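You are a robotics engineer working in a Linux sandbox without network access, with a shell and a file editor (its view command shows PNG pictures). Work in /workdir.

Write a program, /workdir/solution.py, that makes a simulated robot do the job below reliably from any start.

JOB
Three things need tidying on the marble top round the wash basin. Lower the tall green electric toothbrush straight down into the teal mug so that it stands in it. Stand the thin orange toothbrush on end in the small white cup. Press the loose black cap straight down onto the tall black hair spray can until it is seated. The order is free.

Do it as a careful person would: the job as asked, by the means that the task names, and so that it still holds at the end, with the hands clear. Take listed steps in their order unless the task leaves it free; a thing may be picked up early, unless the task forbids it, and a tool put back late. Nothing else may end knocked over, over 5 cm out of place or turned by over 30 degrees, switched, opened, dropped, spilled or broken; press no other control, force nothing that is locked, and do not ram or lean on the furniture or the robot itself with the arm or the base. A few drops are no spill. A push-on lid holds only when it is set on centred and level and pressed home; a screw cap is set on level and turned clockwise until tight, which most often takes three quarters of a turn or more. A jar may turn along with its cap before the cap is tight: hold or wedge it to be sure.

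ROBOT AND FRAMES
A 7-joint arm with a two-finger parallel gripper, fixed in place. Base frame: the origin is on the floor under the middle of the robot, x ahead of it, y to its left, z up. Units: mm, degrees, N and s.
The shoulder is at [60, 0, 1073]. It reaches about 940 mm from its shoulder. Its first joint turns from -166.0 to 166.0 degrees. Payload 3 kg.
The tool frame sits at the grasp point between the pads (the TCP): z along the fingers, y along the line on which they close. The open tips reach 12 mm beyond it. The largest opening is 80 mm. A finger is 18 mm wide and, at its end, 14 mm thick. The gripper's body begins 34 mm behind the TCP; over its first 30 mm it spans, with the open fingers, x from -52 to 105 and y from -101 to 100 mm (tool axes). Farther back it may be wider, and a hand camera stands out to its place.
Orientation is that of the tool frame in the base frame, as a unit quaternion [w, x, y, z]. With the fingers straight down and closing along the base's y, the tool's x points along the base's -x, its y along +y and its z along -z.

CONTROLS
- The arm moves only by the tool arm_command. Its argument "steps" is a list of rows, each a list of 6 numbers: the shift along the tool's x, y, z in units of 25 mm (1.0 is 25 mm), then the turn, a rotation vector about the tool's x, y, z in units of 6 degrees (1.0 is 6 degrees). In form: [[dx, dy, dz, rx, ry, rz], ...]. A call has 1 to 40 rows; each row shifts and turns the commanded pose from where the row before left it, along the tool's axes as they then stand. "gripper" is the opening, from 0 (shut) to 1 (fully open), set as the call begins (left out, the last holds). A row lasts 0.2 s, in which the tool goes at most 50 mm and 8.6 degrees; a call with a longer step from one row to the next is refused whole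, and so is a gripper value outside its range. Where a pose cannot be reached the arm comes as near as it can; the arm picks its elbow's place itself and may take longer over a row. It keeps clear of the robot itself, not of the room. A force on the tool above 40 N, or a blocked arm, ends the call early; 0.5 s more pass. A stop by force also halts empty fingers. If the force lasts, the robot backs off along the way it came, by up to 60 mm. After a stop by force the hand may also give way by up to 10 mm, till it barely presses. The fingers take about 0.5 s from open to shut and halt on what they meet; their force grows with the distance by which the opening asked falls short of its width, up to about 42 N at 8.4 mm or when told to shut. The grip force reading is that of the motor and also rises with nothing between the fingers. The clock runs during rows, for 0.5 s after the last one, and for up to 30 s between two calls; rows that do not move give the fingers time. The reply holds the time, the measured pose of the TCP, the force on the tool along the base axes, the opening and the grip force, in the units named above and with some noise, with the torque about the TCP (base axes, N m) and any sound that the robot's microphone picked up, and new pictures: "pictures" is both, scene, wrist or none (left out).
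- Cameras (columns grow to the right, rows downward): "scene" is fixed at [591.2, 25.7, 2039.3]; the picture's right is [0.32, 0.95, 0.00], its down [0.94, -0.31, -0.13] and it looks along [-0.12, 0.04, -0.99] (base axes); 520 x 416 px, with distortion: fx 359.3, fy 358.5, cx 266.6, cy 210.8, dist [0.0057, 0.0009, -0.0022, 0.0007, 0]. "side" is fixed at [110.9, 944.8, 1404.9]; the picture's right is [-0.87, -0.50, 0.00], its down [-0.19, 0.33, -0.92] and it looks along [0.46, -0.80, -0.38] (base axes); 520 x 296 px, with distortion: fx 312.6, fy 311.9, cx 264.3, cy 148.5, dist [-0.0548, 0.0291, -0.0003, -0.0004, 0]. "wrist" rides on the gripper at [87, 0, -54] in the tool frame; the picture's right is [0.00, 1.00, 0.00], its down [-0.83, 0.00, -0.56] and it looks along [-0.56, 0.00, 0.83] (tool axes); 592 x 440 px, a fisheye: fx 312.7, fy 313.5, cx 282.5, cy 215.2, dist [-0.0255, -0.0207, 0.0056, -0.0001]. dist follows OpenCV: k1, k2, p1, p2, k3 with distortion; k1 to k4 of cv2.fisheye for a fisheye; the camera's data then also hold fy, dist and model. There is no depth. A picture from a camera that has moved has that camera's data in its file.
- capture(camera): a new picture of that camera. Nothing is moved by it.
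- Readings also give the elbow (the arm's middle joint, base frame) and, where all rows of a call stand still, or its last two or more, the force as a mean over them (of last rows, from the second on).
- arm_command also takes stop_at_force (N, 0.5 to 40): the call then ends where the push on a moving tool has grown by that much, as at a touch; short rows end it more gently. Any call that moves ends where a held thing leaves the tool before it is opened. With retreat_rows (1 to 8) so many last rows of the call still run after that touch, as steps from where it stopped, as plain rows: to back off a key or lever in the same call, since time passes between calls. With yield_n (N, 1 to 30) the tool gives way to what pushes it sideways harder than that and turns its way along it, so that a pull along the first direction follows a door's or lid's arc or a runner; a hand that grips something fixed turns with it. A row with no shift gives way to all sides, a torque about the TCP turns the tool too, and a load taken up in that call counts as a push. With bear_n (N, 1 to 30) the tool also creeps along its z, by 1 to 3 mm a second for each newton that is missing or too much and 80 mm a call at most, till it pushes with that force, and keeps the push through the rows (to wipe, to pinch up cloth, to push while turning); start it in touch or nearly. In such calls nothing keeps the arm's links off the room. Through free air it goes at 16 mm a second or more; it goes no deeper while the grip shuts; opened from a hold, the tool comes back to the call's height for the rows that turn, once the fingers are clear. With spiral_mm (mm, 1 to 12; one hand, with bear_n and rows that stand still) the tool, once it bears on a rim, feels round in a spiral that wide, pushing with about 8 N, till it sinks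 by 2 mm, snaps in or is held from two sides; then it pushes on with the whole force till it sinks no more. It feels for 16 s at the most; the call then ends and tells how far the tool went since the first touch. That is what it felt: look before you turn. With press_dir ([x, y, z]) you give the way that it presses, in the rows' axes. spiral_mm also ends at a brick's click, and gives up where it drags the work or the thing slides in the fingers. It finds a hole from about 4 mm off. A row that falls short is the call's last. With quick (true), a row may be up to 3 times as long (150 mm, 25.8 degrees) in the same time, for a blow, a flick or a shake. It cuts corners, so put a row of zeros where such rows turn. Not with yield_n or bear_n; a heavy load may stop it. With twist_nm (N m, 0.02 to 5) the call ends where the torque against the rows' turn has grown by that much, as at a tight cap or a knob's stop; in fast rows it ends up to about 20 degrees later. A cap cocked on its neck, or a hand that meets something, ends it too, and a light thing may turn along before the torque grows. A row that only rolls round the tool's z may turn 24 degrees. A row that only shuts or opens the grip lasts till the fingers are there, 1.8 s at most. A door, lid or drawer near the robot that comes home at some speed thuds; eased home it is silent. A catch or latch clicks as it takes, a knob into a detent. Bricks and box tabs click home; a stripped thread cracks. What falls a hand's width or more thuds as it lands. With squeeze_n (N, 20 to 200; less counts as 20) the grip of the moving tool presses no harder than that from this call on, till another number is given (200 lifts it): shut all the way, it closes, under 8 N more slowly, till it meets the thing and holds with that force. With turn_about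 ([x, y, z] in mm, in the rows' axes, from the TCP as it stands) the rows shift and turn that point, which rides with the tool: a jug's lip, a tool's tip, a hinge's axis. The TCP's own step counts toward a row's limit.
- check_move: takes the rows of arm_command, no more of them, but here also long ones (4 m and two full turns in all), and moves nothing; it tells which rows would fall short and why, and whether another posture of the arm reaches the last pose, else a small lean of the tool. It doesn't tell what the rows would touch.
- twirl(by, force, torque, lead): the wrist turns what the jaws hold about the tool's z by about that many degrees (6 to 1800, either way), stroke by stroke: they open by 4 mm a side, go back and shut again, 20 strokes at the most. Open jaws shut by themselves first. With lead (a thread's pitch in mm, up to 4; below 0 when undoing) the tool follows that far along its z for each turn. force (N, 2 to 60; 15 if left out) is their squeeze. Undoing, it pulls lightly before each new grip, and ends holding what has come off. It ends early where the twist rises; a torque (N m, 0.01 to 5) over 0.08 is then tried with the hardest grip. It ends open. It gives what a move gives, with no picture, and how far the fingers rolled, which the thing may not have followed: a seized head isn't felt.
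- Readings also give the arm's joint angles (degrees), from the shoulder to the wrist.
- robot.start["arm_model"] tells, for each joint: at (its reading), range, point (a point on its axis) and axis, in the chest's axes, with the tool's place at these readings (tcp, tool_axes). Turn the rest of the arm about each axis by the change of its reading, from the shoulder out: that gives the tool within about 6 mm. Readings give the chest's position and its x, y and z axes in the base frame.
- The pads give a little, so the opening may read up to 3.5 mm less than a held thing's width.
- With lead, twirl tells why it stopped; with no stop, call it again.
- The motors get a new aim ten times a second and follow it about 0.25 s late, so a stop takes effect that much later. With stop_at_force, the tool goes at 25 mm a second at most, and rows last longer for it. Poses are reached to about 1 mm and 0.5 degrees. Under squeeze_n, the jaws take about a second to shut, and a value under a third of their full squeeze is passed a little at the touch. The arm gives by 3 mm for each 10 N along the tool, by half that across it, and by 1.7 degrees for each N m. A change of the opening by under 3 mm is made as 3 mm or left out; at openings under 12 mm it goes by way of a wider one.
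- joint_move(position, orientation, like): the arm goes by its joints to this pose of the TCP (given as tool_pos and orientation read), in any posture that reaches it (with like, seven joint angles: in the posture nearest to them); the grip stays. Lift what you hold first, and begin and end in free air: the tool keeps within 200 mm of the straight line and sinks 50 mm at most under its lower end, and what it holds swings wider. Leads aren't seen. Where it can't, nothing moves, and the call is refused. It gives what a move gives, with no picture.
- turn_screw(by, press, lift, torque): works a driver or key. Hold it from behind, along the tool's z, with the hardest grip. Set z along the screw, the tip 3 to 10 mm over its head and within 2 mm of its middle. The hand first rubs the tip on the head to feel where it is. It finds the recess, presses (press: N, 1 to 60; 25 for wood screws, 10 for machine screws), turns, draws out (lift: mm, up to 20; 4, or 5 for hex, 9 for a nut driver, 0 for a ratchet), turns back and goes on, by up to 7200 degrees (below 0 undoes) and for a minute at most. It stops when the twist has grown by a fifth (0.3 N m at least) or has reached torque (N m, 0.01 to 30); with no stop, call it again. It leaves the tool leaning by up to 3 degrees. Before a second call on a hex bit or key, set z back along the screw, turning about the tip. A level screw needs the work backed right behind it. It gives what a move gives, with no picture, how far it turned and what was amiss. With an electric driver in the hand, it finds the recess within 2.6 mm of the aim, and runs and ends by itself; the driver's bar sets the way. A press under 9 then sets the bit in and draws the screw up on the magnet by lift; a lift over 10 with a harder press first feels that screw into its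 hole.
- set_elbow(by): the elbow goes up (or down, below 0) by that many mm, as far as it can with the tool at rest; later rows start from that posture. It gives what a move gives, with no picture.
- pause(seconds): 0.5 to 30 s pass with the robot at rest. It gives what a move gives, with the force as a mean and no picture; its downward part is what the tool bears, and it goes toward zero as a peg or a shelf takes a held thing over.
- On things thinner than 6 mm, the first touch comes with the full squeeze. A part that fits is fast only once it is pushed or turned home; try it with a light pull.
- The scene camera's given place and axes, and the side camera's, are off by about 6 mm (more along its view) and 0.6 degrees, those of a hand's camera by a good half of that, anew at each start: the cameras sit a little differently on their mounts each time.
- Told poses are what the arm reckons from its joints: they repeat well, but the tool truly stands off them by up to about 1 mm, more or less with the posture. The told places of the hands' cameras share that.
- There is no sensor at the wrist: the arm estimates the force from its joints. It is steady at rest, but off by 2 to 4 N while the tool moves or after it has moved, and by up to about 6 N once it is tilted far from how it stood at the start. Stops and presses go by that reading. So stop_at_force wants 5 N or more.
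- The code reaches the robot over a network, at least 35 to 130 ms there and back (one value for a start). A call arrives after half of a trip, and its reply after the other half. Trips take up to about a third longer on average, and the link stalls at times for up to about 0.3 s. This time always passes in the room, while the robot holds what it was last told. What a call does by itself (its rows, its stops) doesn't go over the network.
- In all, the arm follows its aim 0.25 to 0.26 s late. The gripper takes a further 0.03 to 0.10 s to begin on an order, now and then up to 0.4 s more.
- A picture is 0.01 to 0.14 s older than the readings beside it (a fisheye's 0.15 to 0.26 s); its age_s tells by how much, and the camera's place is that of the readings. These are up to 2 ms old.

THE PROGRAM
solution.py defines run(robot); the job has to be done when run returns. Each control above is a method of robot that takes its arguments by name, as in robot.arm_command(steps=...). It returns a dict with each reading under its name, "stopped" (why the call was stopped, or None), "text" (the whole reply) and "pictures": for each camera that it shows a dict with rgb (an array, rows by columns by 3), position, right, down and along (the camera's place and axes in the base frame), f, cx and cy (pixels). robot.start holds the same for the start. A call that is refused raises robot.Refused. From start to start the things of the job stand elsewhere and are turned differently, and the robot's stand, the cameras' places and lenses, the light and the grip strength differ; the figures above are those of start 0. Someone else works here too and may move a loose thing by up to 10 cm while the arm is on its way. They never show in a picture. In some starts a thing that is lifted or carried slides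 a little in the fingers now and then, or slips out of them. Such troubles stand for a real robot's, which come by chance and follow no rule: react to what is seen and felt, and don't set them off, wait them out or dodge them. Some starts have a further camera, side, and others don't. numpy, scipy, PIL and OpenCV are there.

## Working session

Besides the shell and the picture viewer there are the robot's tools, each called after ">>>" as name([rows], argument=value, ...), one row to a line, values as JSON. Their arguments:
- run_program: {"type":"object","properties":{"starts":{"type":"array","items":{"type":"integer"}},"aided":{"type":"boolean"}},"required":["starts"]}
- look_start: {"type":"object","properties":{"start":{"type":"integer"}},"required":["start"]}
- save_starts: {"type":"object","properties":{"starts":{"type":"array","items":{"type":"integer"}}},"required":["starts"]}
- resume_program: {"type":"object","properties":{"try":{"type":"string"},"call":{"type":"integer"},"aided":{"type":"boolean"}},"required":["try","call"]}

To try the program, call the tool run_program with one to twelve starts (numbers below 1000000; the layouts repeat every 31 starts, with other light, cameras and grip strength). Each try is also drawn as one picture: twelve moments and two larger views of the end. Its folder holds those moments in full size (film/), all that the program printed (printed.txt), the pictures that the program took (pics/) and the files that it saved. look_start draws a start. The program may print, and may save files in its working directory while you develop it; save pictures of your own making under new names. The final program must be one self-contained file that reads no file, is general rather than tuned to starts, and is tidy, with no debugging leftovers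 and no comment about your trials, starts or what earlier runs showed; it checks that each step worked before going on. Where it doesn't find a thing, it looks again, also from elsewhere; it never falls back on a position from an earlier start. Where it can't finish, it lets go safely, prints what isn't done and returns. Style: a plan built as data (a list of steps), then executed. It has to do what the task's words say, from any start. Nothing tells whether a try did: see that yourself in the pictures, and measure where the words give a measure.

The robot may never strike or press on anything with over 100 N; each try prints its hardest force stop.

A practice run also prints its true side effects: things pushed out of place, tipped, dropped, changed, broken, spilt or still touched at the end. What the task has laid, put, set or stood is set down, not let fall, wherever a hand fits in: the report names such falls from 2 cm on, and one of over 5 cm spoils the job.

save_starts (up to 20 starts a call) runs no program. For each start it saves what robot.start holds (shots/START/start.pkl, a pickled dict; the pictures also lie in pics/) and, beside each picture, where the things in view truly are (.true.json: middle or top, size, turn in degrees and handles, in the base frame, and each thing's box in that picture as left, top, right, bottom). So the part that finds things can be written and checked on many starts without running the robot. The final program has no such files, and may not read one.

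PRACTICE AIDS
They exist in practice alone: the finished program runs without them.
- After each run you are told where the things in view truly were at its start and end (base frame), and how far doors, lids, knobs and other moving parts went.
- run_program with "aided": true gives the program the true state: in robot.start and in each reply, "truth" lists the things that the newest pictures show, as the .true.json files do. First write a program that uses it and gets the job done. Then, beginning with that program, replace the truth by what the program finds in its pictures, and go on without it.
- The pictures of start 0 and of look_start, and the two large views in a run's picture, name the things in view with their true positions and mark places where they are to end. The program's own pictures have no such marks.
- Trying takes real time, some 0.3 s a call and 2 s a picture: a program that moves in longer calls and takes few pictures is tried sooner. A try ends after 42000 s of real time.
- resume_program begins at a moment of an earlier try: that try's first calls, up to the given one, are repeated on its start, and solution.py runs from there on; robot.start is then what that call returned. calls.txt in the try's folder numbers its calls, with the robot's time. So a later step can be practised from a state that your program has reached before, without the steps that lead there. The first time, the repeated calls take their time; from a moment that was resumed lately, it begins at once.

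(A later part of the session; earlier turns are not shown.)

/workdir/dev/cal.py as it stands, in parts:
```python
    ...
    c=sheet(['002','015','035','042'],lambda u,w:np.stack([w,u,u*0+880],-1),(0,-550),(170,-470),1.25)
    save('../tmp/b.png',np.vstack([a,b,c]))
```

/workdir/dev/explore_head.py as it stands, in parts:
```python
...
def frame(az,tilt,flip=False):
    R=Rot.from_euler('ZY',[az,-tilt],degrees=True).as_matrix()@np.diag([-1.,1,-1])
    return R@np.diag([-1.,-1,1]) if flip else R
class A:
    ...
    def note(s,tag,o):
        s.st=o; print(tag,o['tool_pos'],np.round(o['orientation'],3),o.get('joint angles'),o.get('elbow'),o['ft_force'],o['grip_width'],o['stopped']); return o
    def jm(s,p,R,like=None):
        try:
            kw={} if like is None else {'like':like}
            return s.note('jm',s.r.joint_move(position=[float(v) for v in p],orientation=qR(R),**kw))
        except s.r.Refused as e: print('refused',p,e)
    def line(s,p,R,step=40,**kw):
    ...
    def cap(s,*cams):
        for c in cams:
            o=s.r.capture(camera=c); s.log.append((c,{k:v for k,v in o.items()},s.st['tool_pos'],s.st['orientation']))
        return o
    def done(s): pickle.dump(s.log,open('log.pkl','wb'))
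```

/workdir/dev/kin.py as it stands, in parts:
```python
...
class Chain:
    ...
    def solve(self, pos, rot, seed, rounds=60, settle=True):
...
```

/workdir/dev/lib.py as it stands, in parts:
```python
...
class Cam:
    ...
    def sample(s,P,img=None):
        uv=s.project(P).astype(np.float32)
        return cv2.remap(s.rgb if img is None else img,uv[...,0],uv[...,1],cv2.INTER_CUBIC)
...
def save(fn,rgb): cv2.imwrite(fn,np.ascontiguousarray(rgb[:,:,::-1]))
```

```bash
cd /workdir/runs/004_start30; python3 - <<'E'
import re
last={}
for l in open('printed.txt'):
    l=l.rstrip()
    if l.startswith('       '):
        k=l.split('[')[0]
        if last.get(k)==l: continue
        last[k]=l
    if l.startswith(('chest','orientation','elbow','time_s','joint','still')): continue
    l=re.sub(r'\] \[[^\]]*\] \[',r'] [',l,1) if l.startswith(('line','jm')) else l
    print(l[:170])
E
```

```text
line [329.4, 0.3, 1349.2] [49.4, -50.8, -21.7, 114.3, -18.0, 113.3, 27.9] [-45.0, -169.0, 1332.0] [-0.6, 1.5, -1.4] 80.0 None
   err [-0.6  0.3 -0.8] [ 0.2 -0.1  0. ]
       electric toothbrush [490.0, 628.0, 989.0] -172.0 0
       toothbrush [580.0, 432.0, 889.0] 180.0 0
       hair spray can [661.0, -147.0, 979.0] 96.0 0
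ik [ 38.  -8.  -2. 109.  -0.  79.  16.] 1.685989323556688e-13
jm [479.8, 300.2, 1199.6] [38.7, -8.5, -2.8, 109.3, -0.6, 79.1, 16.2] [89.8, 19.0, 1398.0] [-0.1, 0.3, 0.2] 80.0 None
   dt 2.1999999999999997 [-0.2  0.2 -0.4]
ik [-14. -20.   1. 121.   0.  79.  -3.] 2.5533781194138486e-14
jm [499.8, -100.4, 1199.9] [-14.1, -19.8, 1.1, 120.6, 0.4, 79.2, -3.2] [32.0, 8.9, 1398.0] [-1.0, 1.2, -1.7] 80.0 None
   dt 2.4000000000000004 [-0.2 -0.4 -0.1]
       hair spray can cap [580.0, -198.0, 900.0] 180.0 0
ik [   6.  -36.   -2.  143.  -33.   51. -121.] 4.750474608966742e-13
jm [500.0, -29.9, 1199.9] [6.0, -35.8, -2.5, 142.7, -32.7, 51.2, -120.2] [-56.9, -16.0, 1377.1] [-0.8, 1.6, 1.6] 80.0 None
   dt 3.6999999999999993 [ 0.   0.1 -0.1]
ik [  67.  -35.  -28.  144.  -23.   28. -172.] 2.3088562371722375e-13
jm [449.5, 300.7, 1199.9] [67.0, -34.9, -28.7, 144.4, -23.3, 28.2, -171.4] [49.0, -126.9, 1374.1] [-1.1, 1.5, 0.5] 80.0 None
   dt 2.6999999999999993 [-0.5  0.7 -0.1]
ik [ -13.   25.   70.  119. -157.   20.  -43.] 4.243753585539466e-13
jm [430.7, 543.3, 1064.1] [-13.1, 24.2, 69.8, 118.3, -157.6, 19.8, -42.6] [229.0, 39.9, 1348.9] [-1.6, 2.0, 2.0] 80.0 None
   dt 4.0 [-0.  -0.   0.5]
line [466.1, 594.0, 1020.7] [1.3, 37.8, 58.1, 107.0, -157.1, 22.5, -51.7] [286.0, 75.2, 1296.0] [-0.1, 0.9, 0.0] 80.0 None
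   err [ 0.4  0.6 -0.7] [-0.1  0.1  0. ]
line [489.8, 627.4, 1005.6] [8.4, 44.4, 53.1, 97.5, -155.0, 21.6, -56.6] [304.0, 103.0, 1264.2] [-0.5, 1.0, 0.2] 80.0 None
   err [-0.2 -0.6 -0.4] [ 0.4  0.1 -0.1]
tool_pos: [489.4, 627.3, 1005.9]
ft_force: [-0.4, 1.2, 0.5]
mean force: [-0.37, 1.12, 0.34]
moment: [0.05, 0.05, -0.29]
grip_width: 25.7
gripper_force: 23.9
line [490.4, 627.4, 1131.0] [11.0, 31.2, 47.7, 92.9, -134.0, 9.1, -67.0] [256.0, 99.9, 1313.9] [-1.5, 1.3, -0.2] 25.7 None
   err [ 0.4 -0.6  0. ] [-0.2 -0.2 -0.3]
       electric toothbrush [491.0, 628.0, 1114.0] -172.0 0
line [618.3, 483.5, 1130.9] [-1.6, 23.4, 44.1, 99.9, -130.8, 13.7, -61.9] [241.8, 52.0, 1338.9] [-0.8, 1.0, -0.3] 25.7 None
   err [-0.1 -0.4 -0.1] [ 0.4  0.1 -0.1]
       electric toothbrush [619.0, 484.0, 1115.0] 168.0 0
line [679.9, 527.5, 1131.5] [7.4, 37.1, 38.0, 82.4, -117.3, 12.5, -81.7] [294.0, 82.1, 1286.2] [-0.1, 2.1, 0.2] 25.7 None
   err [-0.1  0.5  0.5] [-0.1  0.2  0.1]
       electric toothbrush [681.0, 528.0, 1114.0] 168.0 0
line [679.8, 527.1, 1026.1] [6.6, 45.4, 40.7, 83.9, -140.9, 18.5, -63.2] [321.1, 85.1, 1249.9] [-1.1, 2.5, 0.3] 25.7 None
   err [-0.2  0.1  0.1] [-0.1  0.2  0.1]
       electric toothbrush [680.0, 527.0, 1009.0] 168.0 0
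line [680.2, 527.0, 1009.8] [6.4, 47.1, 41.3, 84.0, -144.9, 19.8, -60.4] [326.0, 85.2, 1243.0] [-1.7, 2.1, 1.6] 25.7 stopped in row 9: the force on the tool changed by as
   err [0.2 0.  7.8] [-0.1 -0.2  0.1]
tool_pos: [680.2, 527.0, 1009.8]
ft_force: [-1.7, 2.1, 1.6]
moment: [0.06, 0.17, -0.6]
grip_width: 25.7
gripper_force: 24.2
stopped in row 9: the force on the tool changed by as much as was asked; the commanded pose now lies on the row's line, as far along as the tool got
       electric toothbrush [681.0, 527.0, 993.0] 168.0 0
line [618.2, 483.8, 1034.1] [-2.1, 32.3, 46.5, 103.3, -149.3, 23.0, -48.9] [279.0, 52.0, 1310.1] [-0.7, 1.5, 1.5] 47.7 None
   err [-0.2 -0.1  0.7] [-0.2 -0.2  0. ]
line [479.9, 330.0, 1199.8] [37.0, -18.8, -2.6, 128.7, -156.0, 0.0, -24.7] [43.1, -17.1, 1399.1] [-1.1, 2.6, 2.0] 31.7 None
   err [-0.1  0.  -0.2] [ 0.2 -0.1 -0.2]
ik [ 48.   2.  -1. 105. -22.  57.  57.] 2.3717615382772876e-13
jm [519.7, 432.1, 1180.5] [42.0, 2.4, 5.6, 105.2, -22.1, 57.0, 57.0] [125.1, 69.9, 1385.2] [-1.0, 0.9, -0.3] 31.7 None
   dt 4.0 [0.1 0.1 0.1]
line [498.5, 432.7, 996.5] [47.4, 10.3, -0.5, 121.9, -33.0, 34.5, 72.1] [153.9, 100.9, 1369.1] [1.4, 0.6, 0.0] 31.7 None
   err [-0.   0.7  0.8] [0.  0.1 0.1]
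line [532.9, 432.3, 923.4] [46.3, 21.0, -3.0, 118.4, -37.6, 26.5, 75.6] [195.0, 133.9, 1339.0] [-1.9, 0.9, 0.1] 31.7 None
   err [0.6 0.3 0.2] [ 0.3  0.3 -0.2]
       toothbrush [631.0, 440.0, 889.0] -180.0 0
line [540.3, 432.8, 907.7] [45.8, 23.5, -3.2, 117.0, -37.4, 25.7, 75.2] [203.8, 140.9, 1330.1] [-1.2, 0.8, 1.4] 31.9 stopped in row 6: the force on the tool changed by as
   err [-4.7  0.8 11.7] [ 0.2 -0.3 -0. ]
tool_pos: [540.3, 432.8, 907.8]
ft_force: [-0.7, 1.0, 0.5]
mean force: [-0.63, 0.96, 0.4]
moment: [-0.05, 0.0, -0.14]
grip_width: 8.8
gripper_force: 24.9
       toothbrush [632.0, 435.0, 889.0] -179.0 1
line [510.3, 431.7, 968.3] [46.6, 14.1, -1.0, 121.0, -34.5, 31.8, 73.2] [169.2, 112.9, 1358.8] [-1.3, 0.7, -0.6] 8.8 None
   err [-0.9 -0.3 -0.2] [-0.2 -0.   0. ]
       toothbrush [602.0, 434.0, 950.0] -179.0 0
line [479.5, 329.5, 1129.9] [43.3, -13.6, -1.4, 131.0, -23.5, 45.8, 55.7] [66.2, 2.0, 1400.1] [-0.4, 0.8, 1.1] 8.8 None
   err [-0.5 -0.5 -0.1] [ 0.2 -0.   0.2]
ik [ -32.   28.   77.  115. -139.    8.  -68.] 6.032876859992453e-13
jm [521.4, 462.7, 1109.1] [-32.0, 27.9, 76.8, 114.7, -140.2, 8.5, -66.9] [242.0, -19.0, 1343.1] [-0.1, 1.3, 0.4] 8.8 None
   dt 6.200000000000003 [-0.3  0.1  0.1]
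       toothbrush [535.0, 476.0, 1018.0] 149.0 90
line [579.7, 532.2, 1098.3] [-7.2, 36.6, 55.6, 97.1, -125.4, 7.4, -84.2] [293.1, 38.9, 1299.1] [-0.8, 2.2, -0.4] 8.8 None
   err [-0.3  0.2 -0.7] [-0.1  0.3  0.1]
       toothbrush [593.0, 544.0, 1007.0] 92.0 89
line [580.1, 531.6, 1061.7] [-8.2, 41.6, 58.0, 97.8, -134.6, 10.7, -79.2] [310.1, 33.9, 1280.2] [-2.5, -0.1, 2.4] 8.8 stopped in row 4: the force on the tool changed by a
   err [ 0.1 -0.4 50.7] [-0.1  0.2 -0. ]
       toothbrush [592.0, 543.0, 970.0] 85.0 88
       toothbrush [506.0, 413.0, 902.0] 58.0 0
line [533.7, 476.5, 1042.3] [-24.1, 38.2, 70.6, 113.9, -148.9, 15.8, -65.9] [290.0, -18.0, 1303.9] [-0.7, 2.0, 1.2] 47.8 None
   err [ 0.3  0.  -0.5] [-0.  -0.2 -0. ]
line [449.4, 299.8, 1220.4] [-116.9, 25.8, 143.5, 131.3, -130.6, -15.1, -71.1] [69.0, -92.0, 1385.9] [-0.2, 3.5, 0.6] 79.8 None
   err [-0.6 -0.2  0.4] [ 0. -0. -0.]
ik [-22. -17.   1. 127.  -2.  49.   5.] 1.2953048180594714e-13
jm [559.9, -188.5, 1190.3] [-21.9, -17.2, 1.6, 126.6, -2.1, 48.6, 5.8] [46.8, 8.0, 1399.0] [-1.8, 1.0, -1.1] 79.8 None
   dt 8.299999999999997 [ 0.3  0.  -0.3]
line [542.6, -179.4, 1007.5] [-22.0, -7.9, 1.6, 146.0, -4.0, 20.2, 8.2] [96.0, -12.0, 1397.1] [1.0, 0.6, -0.1] 79.8 None
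   err [-0.1  1.2  0.5] [ 0.1 -0.1 -0.2]
line [580.3, -198.1, 904.5] [-20.7, 12.0, -1.3, 140.4, -10.1, 5.3, 13.0] [196.1, -54.0, 1364.9] [-0.8, 1.5, -0.4] 79.8 None
   err [ 0.3 -0.1 -0.5] [-0.   0.5 -0.1]
tool_pos: [580.1, -197.2, 905.1]
ft_force: [0.4, 0.9, -0.8]
mean force: [-0.21, 1.23, -0.54]
moment: [0.07, 0.01, -0.2]
grip_width: 39.3
gripper_force: 23.2
       hair spray can cap [580.0, -197.0, 900.0] 178.0 1
line [559.3, -188.6, 981.0] [-22.2, -1.7, 1.3, 143.5, -4.5, 16.5, 8.0] [128.2, -26.1, 1391.1] [-0.4, 2.5, 0.5] 39.3 None
   err [-0.3 -0.1  0.4] [ 0.3 -0.2  0.1]
       hair spray can cap [560.0, -189.0, 976.0] 178.0 1
line [540.5, -179.3, 1125.3] [-21.1, -18.3, 1.0, 137.2, -2.7, 39.5, 6.9] [41.0, 9.0, 1399.1] [-1.4, 2.3, 0.7] 39.3 None
   err [0.5 0.7 0.3] [-0.3 -0.3 -0.2]
       hair spray can cap [541.0, -180.0, 1120.0] 177.0 0
line [661.3, -147.1, 1118.8] [-18.7, 0.4, 5.7, 118.0, -6.9, 40.3, 16.3] [142.0, -18.9, 1387.9] [-0.5, -0.7, 1.4] 39.1 None
   err [ 0.3 -0.1  0.8] [ 0.  -0.1  0.1]
       hair spray can cap [662.0, -147.0, 1114.0] 178.0 0
line [662.0, -147.0, 1076.0] [-18.5, 2.8, 5.4, 121.7, -8.1, 33.8, 17.6] [154.9, -24.1, 1385.1] [2.1, 0.0, 1.7] 44.3 stopped in row 18: the force on the tool changed by as
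   err [ 1.  0. 15.] [0.3 0.4 0.1]
tool_pos: [662.0, -147.0, 1076.0]
ft_force: [2.1, 0.0, 1.7]
moment: [0.15, 0.36, -0.11]
grip_width: 44.3
gripper_force: 23.6
stopped in row 18: the force on the tool changed by as much as was asked; the commanded pose now lies on the row's line, as far along as the tool got
       hair spray can [662.0, -147.0, 979.0] 96.0 0
       hair spray can cap [662.0, -147.0, 1071.0] 178.0 1
line [662.1, -146.9, 1074.9] [-18.4, 3.0, 5.3, 121.8, -8.8, 33.4, 18.0] [156.0, -24.0, 1384.0] [2.5, -0.4, 23.0] 44.3 None
   err [ 0.1  0.2 13.9] [-0.   0.6  0.2]
tool_pos: [662.1, -146.9, 1074.9]
ft_force: [2.5, -0.4, 23.0]
moment: [0.21, 0.4, -0.08]
grip_width: 44.3
gripper_force: 23.8
heard: snap
       hair spray can cap [662.0, -147.0, 1070.0] 178.0 0
line [630.5, -133.0, 1143.0] [-17.6, -6.1, 5.3, 121.4, -6.0, 44.3, 16.6] [108.0, -6.9, 1396.0] [-0.8, 1.1, -0.8] 80.0 None
   err [  0.1  -0.2 -13.4] [-0.2 -1.1 -0.2]
ik [   6.  -36.   -2.  143.  -33.   51. -121.] 4.750474608966742e-13
jm [500.2, -29.8, 1199.6] [5.6, -36.0, -2.2, 143.1, -32.8, 50.6, -120.1] [-58.1, -14.9, 1377.0] [-0.7, 1.3, 0.3] 80.0 None
   dt 4.300000000000011 [ 0.2  0.2 -0.4]
ik [  67.  -35.  -28.  144.  -23.   28. -172.] 2.3088562371722375e-13
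jm [450.1, 299.8, 1200.0] [66.5, -34.8, -28.3, 144.4, -22.2, 28.3, -172.1] [48.0, -125.9, 1374.0] [-0.3, 1.4, -1.0] 80.0 None
   dt 2.6999999999999886 [ 0.1 -0.2  0. ]<stdin>:10: DeprecationWarning: 'count' is passed as positional argument
```

View /workdir/runs/004_start30/film.png

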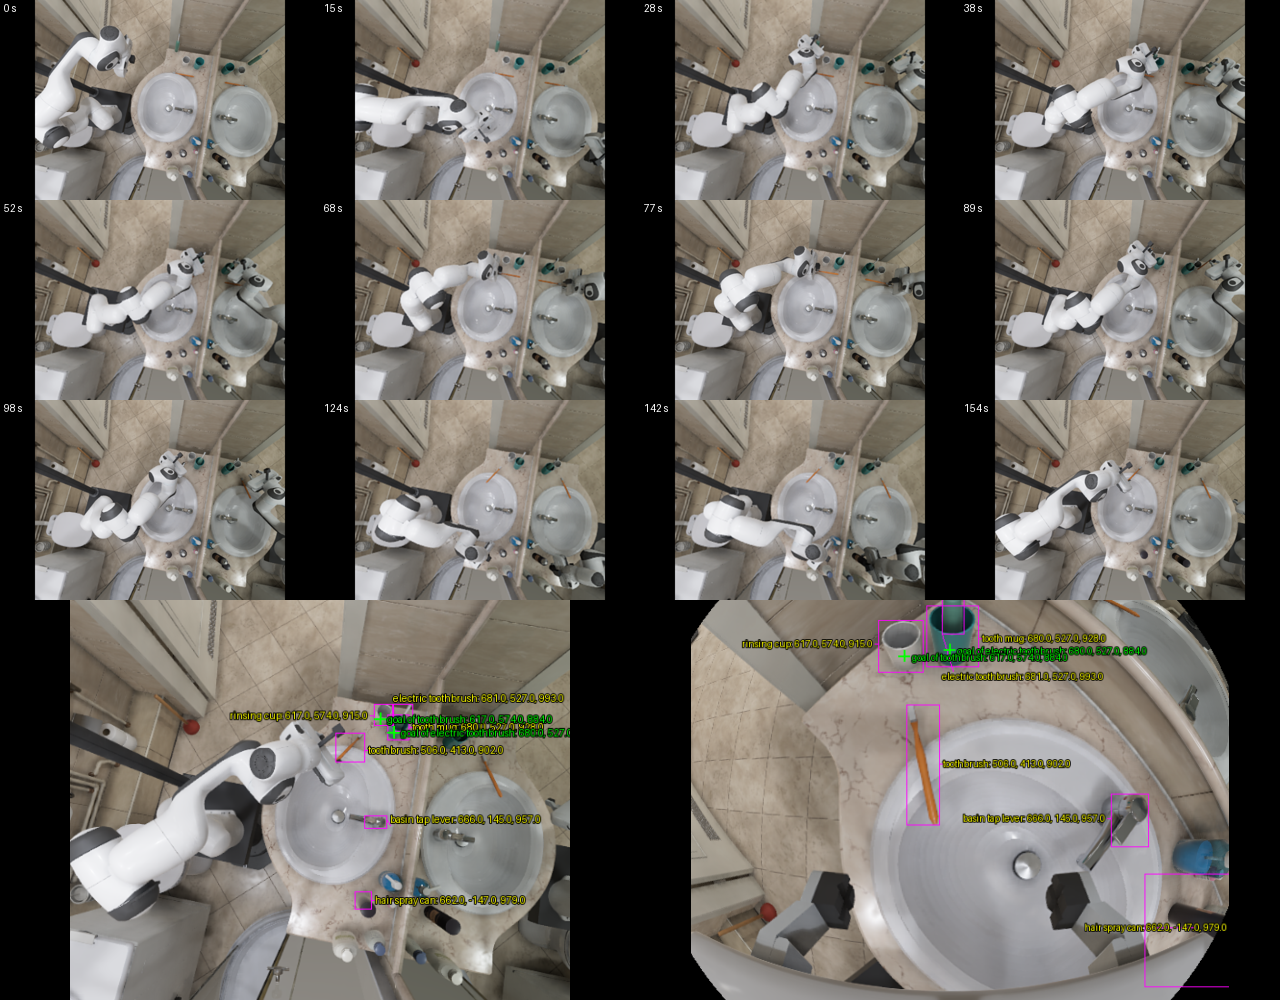

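```bash
cd /workdir/runs/004_start30/; python3 -c "
import cv2,numpy as np,glob
F=sorted(glob.glob('pics/*_wrist.png'));print([f[5:8] for f in F])
def m(F,fn,c=4,s=.8):
    ims=[cv2.resize(cv2.putText(cv2.imread(f),f[5:8],(5,25),0,.8,(0,255,255),2),None,fx=s,fy=s,interpolation=cv2.INTER_AREA) for f in F]
    while len(ims)%c: ims.append(ims[0]*0)
    cv2.imwrite(fn,np.vstack([np.hstack(ims[i:i+c]) for i in range(0,len(ims),c)]),[1,90])
m(F[6:9]+F[11:13]+F[15:27]+F[27:34],'/workdir/tmp/a.jpg')
"
```

```text
['000', '003', '007', '011', '015', '018', '022', '025', '029', '032', '036', '040', '044', '049', '052', '057', '064', '068', '071', '075', '078', '084', '089', '093', '097', '101', '109', '113', '116', '120', '123', '126', '131', '135', '141', '146', '150']
```

View /workdir/tmp/a.jpg

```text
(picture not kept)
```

```bash
cd /workdir
cat dev/explore_head.py dev/kin.py > solution.py; cat >> solution.py <<'E'
Z=np.array([0,0,1.])
def run(robot):
    a=A(robot); ch=Chain(robot.start)
    a.note=lambda tag,o:(setattr(a,'st',o),o)[1]
    def go(p,R):
        az=np.degrees(np.arctan2(p[1],p[0]-60))
        seeds=np.array([[az,10,0,90,j5,50,j7] for j5 in (0,) for j7 in (-170,-45,60)],float)
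        q,e=ch.solve(np.array(p,float)[None],R[None],seeds);k=np.argmin(e)
        o=a.jm(p,R,like=[float(v) for v in q[k]])
    def still(n=2,**kw):
        return a.note('still',robot.arm_command(steps=[[0]*6]*n,**kw))
    def look(*c):
        still();a.cap('wrist',*c)
        T={t['name']:t for t in a.log[-1][1]['truth']}
        t=T.get('toothbrush',{});print('LOOK',a.st['tool_pos'],a.st['grip_width'],t.get('centre'),t.get('yaw'),t.get('tilt'),T.get('rinsing cup',{}).get('top'));return T
    a.line([330,0,1350],frame(0,0));look('scene');print(list(a.st))
    go([480,300,1200],frame(20,0));look()
    R=frame(0,0);still(3,gripper=0)
    # rim of the basin, on its near side
    for x in (250,258,264,268,272,276,280,290,305,320,340,360,390):
        a.line([x,145,930],R);a.line([x,145,850],R,step=3,stop_at_force=6);print('RIMX',x-666,a.st['tool_pos'],a.st['ft_force']);a.line([x,145,930],R)
    a.line([390,145,1000],R)
    for y in (0,100,170,200,220,235,245,252,258,264,270,276,282,290):
        a.line([506,145-y,930 if y>190 else 880],R);a.line([506,145-y,730],R,step=5,stop_at_force=6);print('RIMY',-y,a.st['tool_pos'],a.st['ft_force']);a.line([506,145-y,930],R)
    a.line([480,200,1150],R,gripper=1)
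    T=look();c=np.array(T['toothbrush']['centre']);yaw=T['toothbrush']['yaw']
    for d,R in (([-20,0,130],frame(0,-15)),([0,-10,90],frame(90,20)),([0,-30,100],frame(90,20,True))):
        go(c+d+100*Z,R);a.line(c+d,R);look();a.line(c+d+120*Z,R)
    T=look();c=np.array(T['toothbrush']['centre']);yaw=T['toothbrush']['yaw'];b=np.array([np.cos(np.radians(yaw)),np.sin(np.radians(yaw)),0])
    R=frame(yaw+180,20);g=c+30*b;g[2]=896
    go(g+230*Z-60*R[:,2],R);still(3,gripper=.3)
    a.line(g-110*R[:,2],R);look()
    a.line(g-30*R[:,2],R,step=20);look()
    a.line(g,R,step=5,stop_at_force=8);look()
    still(5,gripper=0);look()
    a.line(g-80*R[:,2],R,step=15);look('scene')
    a.line([450,300,1150],R)
    R=frame(50,70,True);c=np.array(T['rinsing cup'].get('top',T['rinsing cup'].get('centre')));c[2]=884+120
    go(c+100*Z-100*R[:,2]*[1,1,0],R);look('scene','side')
    a.line(c+90*Z,R,step=20);look('scene')
    a.line(c+2*Z,R,step=15,stop_at_force=8);look('scene')
    still(4,gripper=.5);look('scene')
    a.line(c-80*R[:,2],R,step=20);look('scene','side')
    robot.pause(seconds=5);look()
    a.done()
E
sed -i "s/^        print('   err'.*$//" solution.py
```

```text
(no output)
```

>>> run_program(starts=[17], aided=true)

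```text
start 17: the program crashed; ended at 82 s after 43 calls; force stops 0; side effects: none; picture: runs/005_start17/film.png
truly, at the start (base frame, mm): electric toothbrush middle [441.0, 622.0, 989.0], turned -84.0 degrees; tooth mug top [680.0, 592.0, 884.0], turned 180.0 degrees; toothbrush middle [531.0, 533.0, 889.0], turned 177.0 degrees; rinsing cup top [580.0, 597.0, 884.0], turned 180.0 degrees; hair spray can middle [683.0, -129.0, 979.0], turned -88.0 degrees; soap dispenser pump middle [739.0, 10.0, 1057.0], slid to -0.0 (shut 0.0, open 14.0); basin tap lever middle [667.0, 195.0, 957.0], turned to -0.0 degrees (shut 0.0, open 28.0); shower gel flip cap middle [624.0, -233.0, 1068.0], turned to -0.0 degrees (shut 0.0, open 130.0); hair spray can cap middle [580.0, -133.0, 900.0], turned 180.0 degrees
truly, at the end (base frame, mm): electric toothbrush middle [441.0, 622.0, 989.0], turned -84.0 degrees; tooth mug top [680.0, 592.0, 884.0], turned 180.0 degrees; toothbrush middle [531.0, 533.0, 889.0], turned 177.0 degrees; rinsing cup top [580.0, 597.0, 884.0], turned 180.0 degrees; hair spray can middle [683.0, -129.0, 979.0], turned -88.0 degrees; basin plug middle [523.0, 205.0, 755.0], turned 180.0 degrees; basin tap lever middle [667.0, 195.0, 957.0], turned to -0.0 degrees (shut 0.0, open 28.0); hair spray can cap middle [580.0, -133.0, 900.0], turned 180.0 degrees
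truly, parts that move: soap dispenser pump slides from 0 (shut) to 14 (open) mm: -0 at the start, -0 to -0 on the way, -0 at the end; basin tap lever turns from 0 (shut) to 28 (open) degrees: -0 at the start, -0 to -0 on the way, -0 at the end; shower gel flip cap turns from 0 (shut) to 130 (open) degrees: -0 at the start, -0 to -0 on the way, -0 at the end; electric toothbrush button slides from 0 (shut) to 2 (open) mm: -0 at the start, -0 to -0 on the way, -0 at the end
LOOK [329.7, 0.2, 1349.9] 79.9 [531.0, 533.0, 889.0] 177.0 0 [580.0, 597.0, 884.0]
['stopped', 'text', 'time_s', 'tool_pos', 'orientation', 'ft_force', 'mean force', 'moment', 'grip_width', 'gripper_force', 'joint angles', 'elbow', "joints allow a turn about the tool's z of", 'chest position', 'chest axes', 'truth', 'pictures']
LOOK [480.6, 299.8, 1199.8] 79.9 [531.0, 533.0, 889.0] 177.0 0 None
RIMX -416 [271.6, 160.1, 956.2] [0.2, -0.8, -0.5]
RIMX -408 [271.6, 160.1, 956.2] [0.3, -0.7, -0.5]
RIMX -402 [271.6, 160.1, 956.2] [0.3, -0.8, -0.5]
RIMX -398 [271.6, 160.1, 956.2] [0.4, -0.9, -0.5]
RIMX -394 [271.6, 160.1, 956.2] [0.2, -0.8, -0.5]
RIMX -390 [271.6, 160.1, 956.2] [0.2, -0.8, -0.4]
RIMX -386 [271.6, 160.1, 956.2] [0.3, -0.7, -0.7]
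RIMX -376 [271.6, 160.1, 956.2] [0.3, -0.9, -0.4]
RIMX -361 [282.0, 154.3, 945.3] [-0.7, 0.2, -1.2]
RIMX -346 [282.0, 154.2, 945.3] [-0.7, 0.4, -1.3]
RIMX -326 [282.0, 154.3, 945.3] [-0.8, 0.4, -1.0]
Traceback (most recent call last):
  File "solution.py", line 92, in run
    a.line([x,145,930],R);a.line([x,145,850],R,step=3,stop_at_force=6);print('RIMX',x-666,a.st['tool_pos'],a.st['ft_force']);a.line([x,145,930],R)
                          ~~~~~~^^^^^^^^^^^^^^^^^^^^^^^^^^^^^^^^^^^^^^
  File "solution.py", line 26, in line
    o=s.note('line',s.r.arm_command(steps=rows,**kw))
                    ~~~~~~~~~~~~~~~^^^^^^^^^^^^^^^^^
Refused: the rows must be a list of 1 to 40 entries
```

```bash
cd /workdir; python3 - <<'E'
s=open('solution.py').read()
i=s.index("    # rim of the basin");j=s.index("    a.line([480,200,1150]")
s=s[:i]+'''    R=frame(0,0)
    for y in (-290,-282,-276,-272,-268,-264,-260,-254,-245,-230,-215,-200,-180,-150,-100,-30):
        a.line([506,195+y,925],R);a.line([506,195+y,880 if y<-210 else 770],R,step=4,stop_at_force=6);print('RIMY',y,a.st['tool_pos'],a.st['ft_force'],a.st['stopped'] is None);a.line([506,195+y,925],R)
    for y in (254,260,264,268,272,276,282):
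        a.line([506,195+y,925],R);a.line([506,195+y,880],R,step=4,stop_at_force=6);print('RIMY',y,a.st['tool_pos'],a.st['ft_force']);a.line([506,195+y,925],R)
'''+s[j:]
open('solution.py','w').write(s)
E
```

```text
(no output)
```

>>> run_program(starts=[17], aided=true)

```text
start 17: the program ran to its end; ended at 196 s after 141 calls; force stops 1, the hardest at 40 N; side effects: none; picture: runs/006_start17/film.png
truly, at the start (base frame, mm): electric toothbrush middle [441.0, 622.0, 989.0], turned -84.0 degrees; tooth mug top [680.0, 592.0, 884.0], turned 180.0 degrees; toothbrush middle [531.0, 533.0, 889.0], turned 177.0 degrees; rinsing cup top [580.0, 597.0, 884.0], turned 180.0 degrees; hair spray can middle [683.0, -129.0, 979.0], turned -88.0 degrees; soap dispenser pump middle [739.0, 10.0, 1057.0], slid to -0.0 (shut 0.0, open 14.0); basin tap lever middle [667.0, 195.0, 957.0], turned to -0.0 degrees (shut 0.0, open 28.0); shower gel flip cap middle [624.0, -233.0, 1068.0], turned to -0.0 degrees (shut 0.0, open 130.0); hair spray can cap middle [580.0, -133.0, 900.0], turned 180.0 degrees
truly, at the end (base frame, mm): electric toothbrush middle [442.0, 622.0, 989.0], turned -84.0 degrees; tooth mug top [680.0, 592.0, 884.0], turned 180.0 degrees; toothbrush middle [585.0, 602.0, 974.0], turned 44.0 degrees; rinsing cup top [580.0, 597.0, 884.0], turned 180.0 degrees; hair spray can middle [683.0, -129.0, 979.0], turned -88.0 degrees; rinsing cup middle [580.0, 597.0, 915.0], turned 180.0 degrees; electric toothbrush button middle [425.0, 620.0, 980.0], slid to -0.0 (shut 0.0, open 2.0); tooth mug middle [680.0, 592.0, 928.0], turned 180.0 degrees; basin tap lever middle [667.0, 195.0, 957.0], turned to -0.0 degrees (shut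 0.0, open 28.0); basin plug middle [523.0, 205.0, 755.0], turned -180.0 degrees
truly, parts that move: soap dispenser pump slides from 0 (shut) to 14 (open) mm: -0 at the start, -0 to -0 on the way, -0 at the end; basin tap lever turns from 0 (shut) to 28 (open) degrees: -0 at the start, -0 to -0 on the way, -0 at the end; shower gel flip cap turns from 0 (shut) to 130 (open) degrees: -0 at the start, -0 to -0 on the way, -0 at the end; electric toothbrush button slides from 0 (shut) to 2 (open) mm: -0 at the start, -0 to -0 on the way, -0 at the end; shampoo flip cap turns from 0 (shut) to 130 (open) degrees: -0 at the start, -0 to -0 on the way, -0 at the end; shower wall-side door turns from 0 (shut) to 36 (open) degrees: 31 at the start, 31 to 31 on the way, 31 at the end; vanity centre door turns from 0 (shut) to 88 (open) degrees: 0 at the start, 0 to 0 on the way, 0 at the end; vanity second door turns from 0 (shut) to 88 (open) degrees: 0 at the start, 0 to 0 on the way, 0 at the end
lbow', "joints allow a turn about the tool's z of", 'chest position', 'chest axes', 'truth', 'pictures']
LOOK [480.0, 300.1, 1199.9] 79.9 [531.0, 533.0, 889.0] 177.0 0 None
RIMY -290 [505.4, -93.8, 892.2] [-0.1, -0.7, 1.0] False
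RIMY -282 [506.3, -86.7, 892.5] [0.6, -2.1, -0.1] False
RIMY -276 [505.7, -80.7, 892.2] [-0.4, -0.2, -0.4] False
RIMY -272 [506.4, -77.2, 892.1] [-0.2, -2.3, -0.8] False
RIMY -268 [505.6, -73.1, 905.1] [-1.0, -1.0, 1.2] False
RIMY -264 [505.8, -69.3, 905.3] [-0.2, -0.1, 2.0] False
RIMY -260 [505.5, -64.3, 905.4] [-0.9, 0.0, 1.1] False
RIMY -254 [505.3, -58.6, 905.4] [-1.1, 0.6, 0.8] False
RIMY -245 [506.2, -49.7, 905.3] [-1.7, -0.3, 0.0] False
RIMY -230 [505.7, -35.2, 905.2] [0.0, -1.5, 1.6] False
RIMY -215 [506.3, -20.2, 905.5] [0.5, -0.4, -0.2] False
RIMY -200 [505.6, -4.8, 905.3] [0.4, -0.7, 1.5] False
RIMY -180 [506.2, 15.8, 865.1] [0.7, -0.6, 0.3] False
RIMY -150 [506.5, 44.5, 859.0] [-0.8, -0.1, 1.1] False
RIMY -100 [505.8, 95.9, 831.9] [-0.2, -0.6, -0.4] False
RIMY -30 [506.6, 166.3, 772.9] [0.7, -1.6, -0.1] False
RIMY 254 [505.5, 448.0, 905.1] [-1.6, -0.4, -0.4]
RIMY 260 [505.4, 455.2, 905.2] [-0.1, 0.0, 0.8]
RIMY 264 [505.9, 459.5, 905.2] [0.0, -0.5, 0.4]
RIMY 268 [506.6, 462.7, 905.3] [1.4, -0.3, 0.4]
RIMY 272 [506.5, 467.3, 905.1] [0.1, 0.6, 0.7]
RIMY 276 [506.7, 471.4, 905.3] [-0.3, -0.5, 0.2]
RIMY 282 [506.4, 476.6, 905.2] [0.0, -1.0, 1.0]
LOOK [481.1, 199.0, 1149.0] 79.9 [531.0, 533.0, 889.0] 177.0 0 [580.0, 597.0, 884.0]
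LOOK [510.8, 533.1, 1019.2] 79.9 [531.0, 533.0, 889.0] 177.0 0 None
LOOK [531.3, 523.5, 979.2] 79.9 [531.0, 533.0, 889.0] 177.0 0 None
LOOK [531.0, 503.0, 989.3] 79.9 [531.0, 533.0, 889.0] 177.0 0 None
LOOK [530.3, 502.9, 1108.8] 79.9 [531.0, 533.0, 889.0] 177.0 0 None
LOOK [464.1, 536.2, 999.7] 24.4 [531.0, 533.0, 889.0] 177.0 0 None
LOOK [490.8, 536.2, 924.7] 24.4 [531.0, 533.0, 889.0] 177.0 0 None
LOOK [500.9, 533.5, 895.4] 24.4 [531.0, 533.0, 889.0] 177.0 0 None
LOOK [500.9, 533.4, 895.3] 11.8 [531.0, 532.0, 889.0] 177.0 0 None
LOOK [474.0, 536.5, 970.5] 11.8 [504.0, 535.0, 964.0] 177.0 0 None
LOOK [519.7, 525.0, 1103.7] 11.8 [524.0, 530.0, 1074.0] 39.0 90 None
LOOK [579.1, 597.5, 1094.2] 11.8 [583.0, 603.0, 1064.0] 20.0 90 None
LOOK [580.5, 597.5, 1006.1] 11.8 [585.0, 602.0, 976.0] 22.0 90 None
LOOK [580.5, 597.4, 1006.1] 40.0 [585.0, 602.0, 974.0] 44.0 90 None
LOOK [532.4, 538.9, 1031.1] 40.0 [585.0, 602.0, 974.0] 44.0 90 None
LOOK [532.4, 538.9, 1031.1] 40.0 [585.0, 602.0, 974.0] 44.0 90 None
```

```bash
cd /workdir
cd runs/006_start17; grep -n -i -E "force|stop" calls.txt | head; cd /workdir/dev; cat > m2.py <<'E'
from lib import *
log=pickle.load(open('../runs/006_start17/log.pkl','rb'))
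W=[(Cam(o['pictures']['wrist']),p) for c,o,p,q in log if c=='wrist']
b=np.array([np.cos(np.radians(177)),np.sin(np.radians(177)),0]);n=np.array([-b[1],b[0],0]);c0=np.array([531,533,880.])
out=[];s=8
for k,mode in ((3,'top'),(4,'top'),(5,'top'),(4,'side'),(5,'side')):
    cam=W[k][0];print(cam.pos)
    U,V=np.meshgrid(np.arange(-100,100,1/s),np.arange(25,-15,-1/s))
    P=c0+U[...,None]*b+(V[...,None]*n+[0,0,6] if mode=='top' else V[...,None]*np.array([0,0,1]))
    if mode=='top': P=P-5*n
    im=cam.sample(P).copy()
    for v in range(-100,100,10): im[::6,(v+100)*s]=(255,255,0);cv2.putText(im,str(v),((v+100)*s,10),0,.4,(255,255,0),1)
    for v in range(-10,25,5): im[(25-v)*s,::8]=(255,255,0);cv2.putText(im,str(v),(0,(25-v)*s),0,.4,(255,255,0),1)
    out.append(im)
save('../tmp/b.png',np.vstack(out))
save('../tmp/a.jpg',np.vstack([np.hstack([W[k][0].rgb for k in r]) for r in ((7,8,10),(12,13,16))]))
E
python3 m2.py
```

```text
[ 440.6  532.5 1094.5]
[ 531.1  422.8 1001.5]
[ 531.   565.7 1070.4]
[ 531.1  422.8 1001.5]
[ 531.   565.7 1070.4]
```

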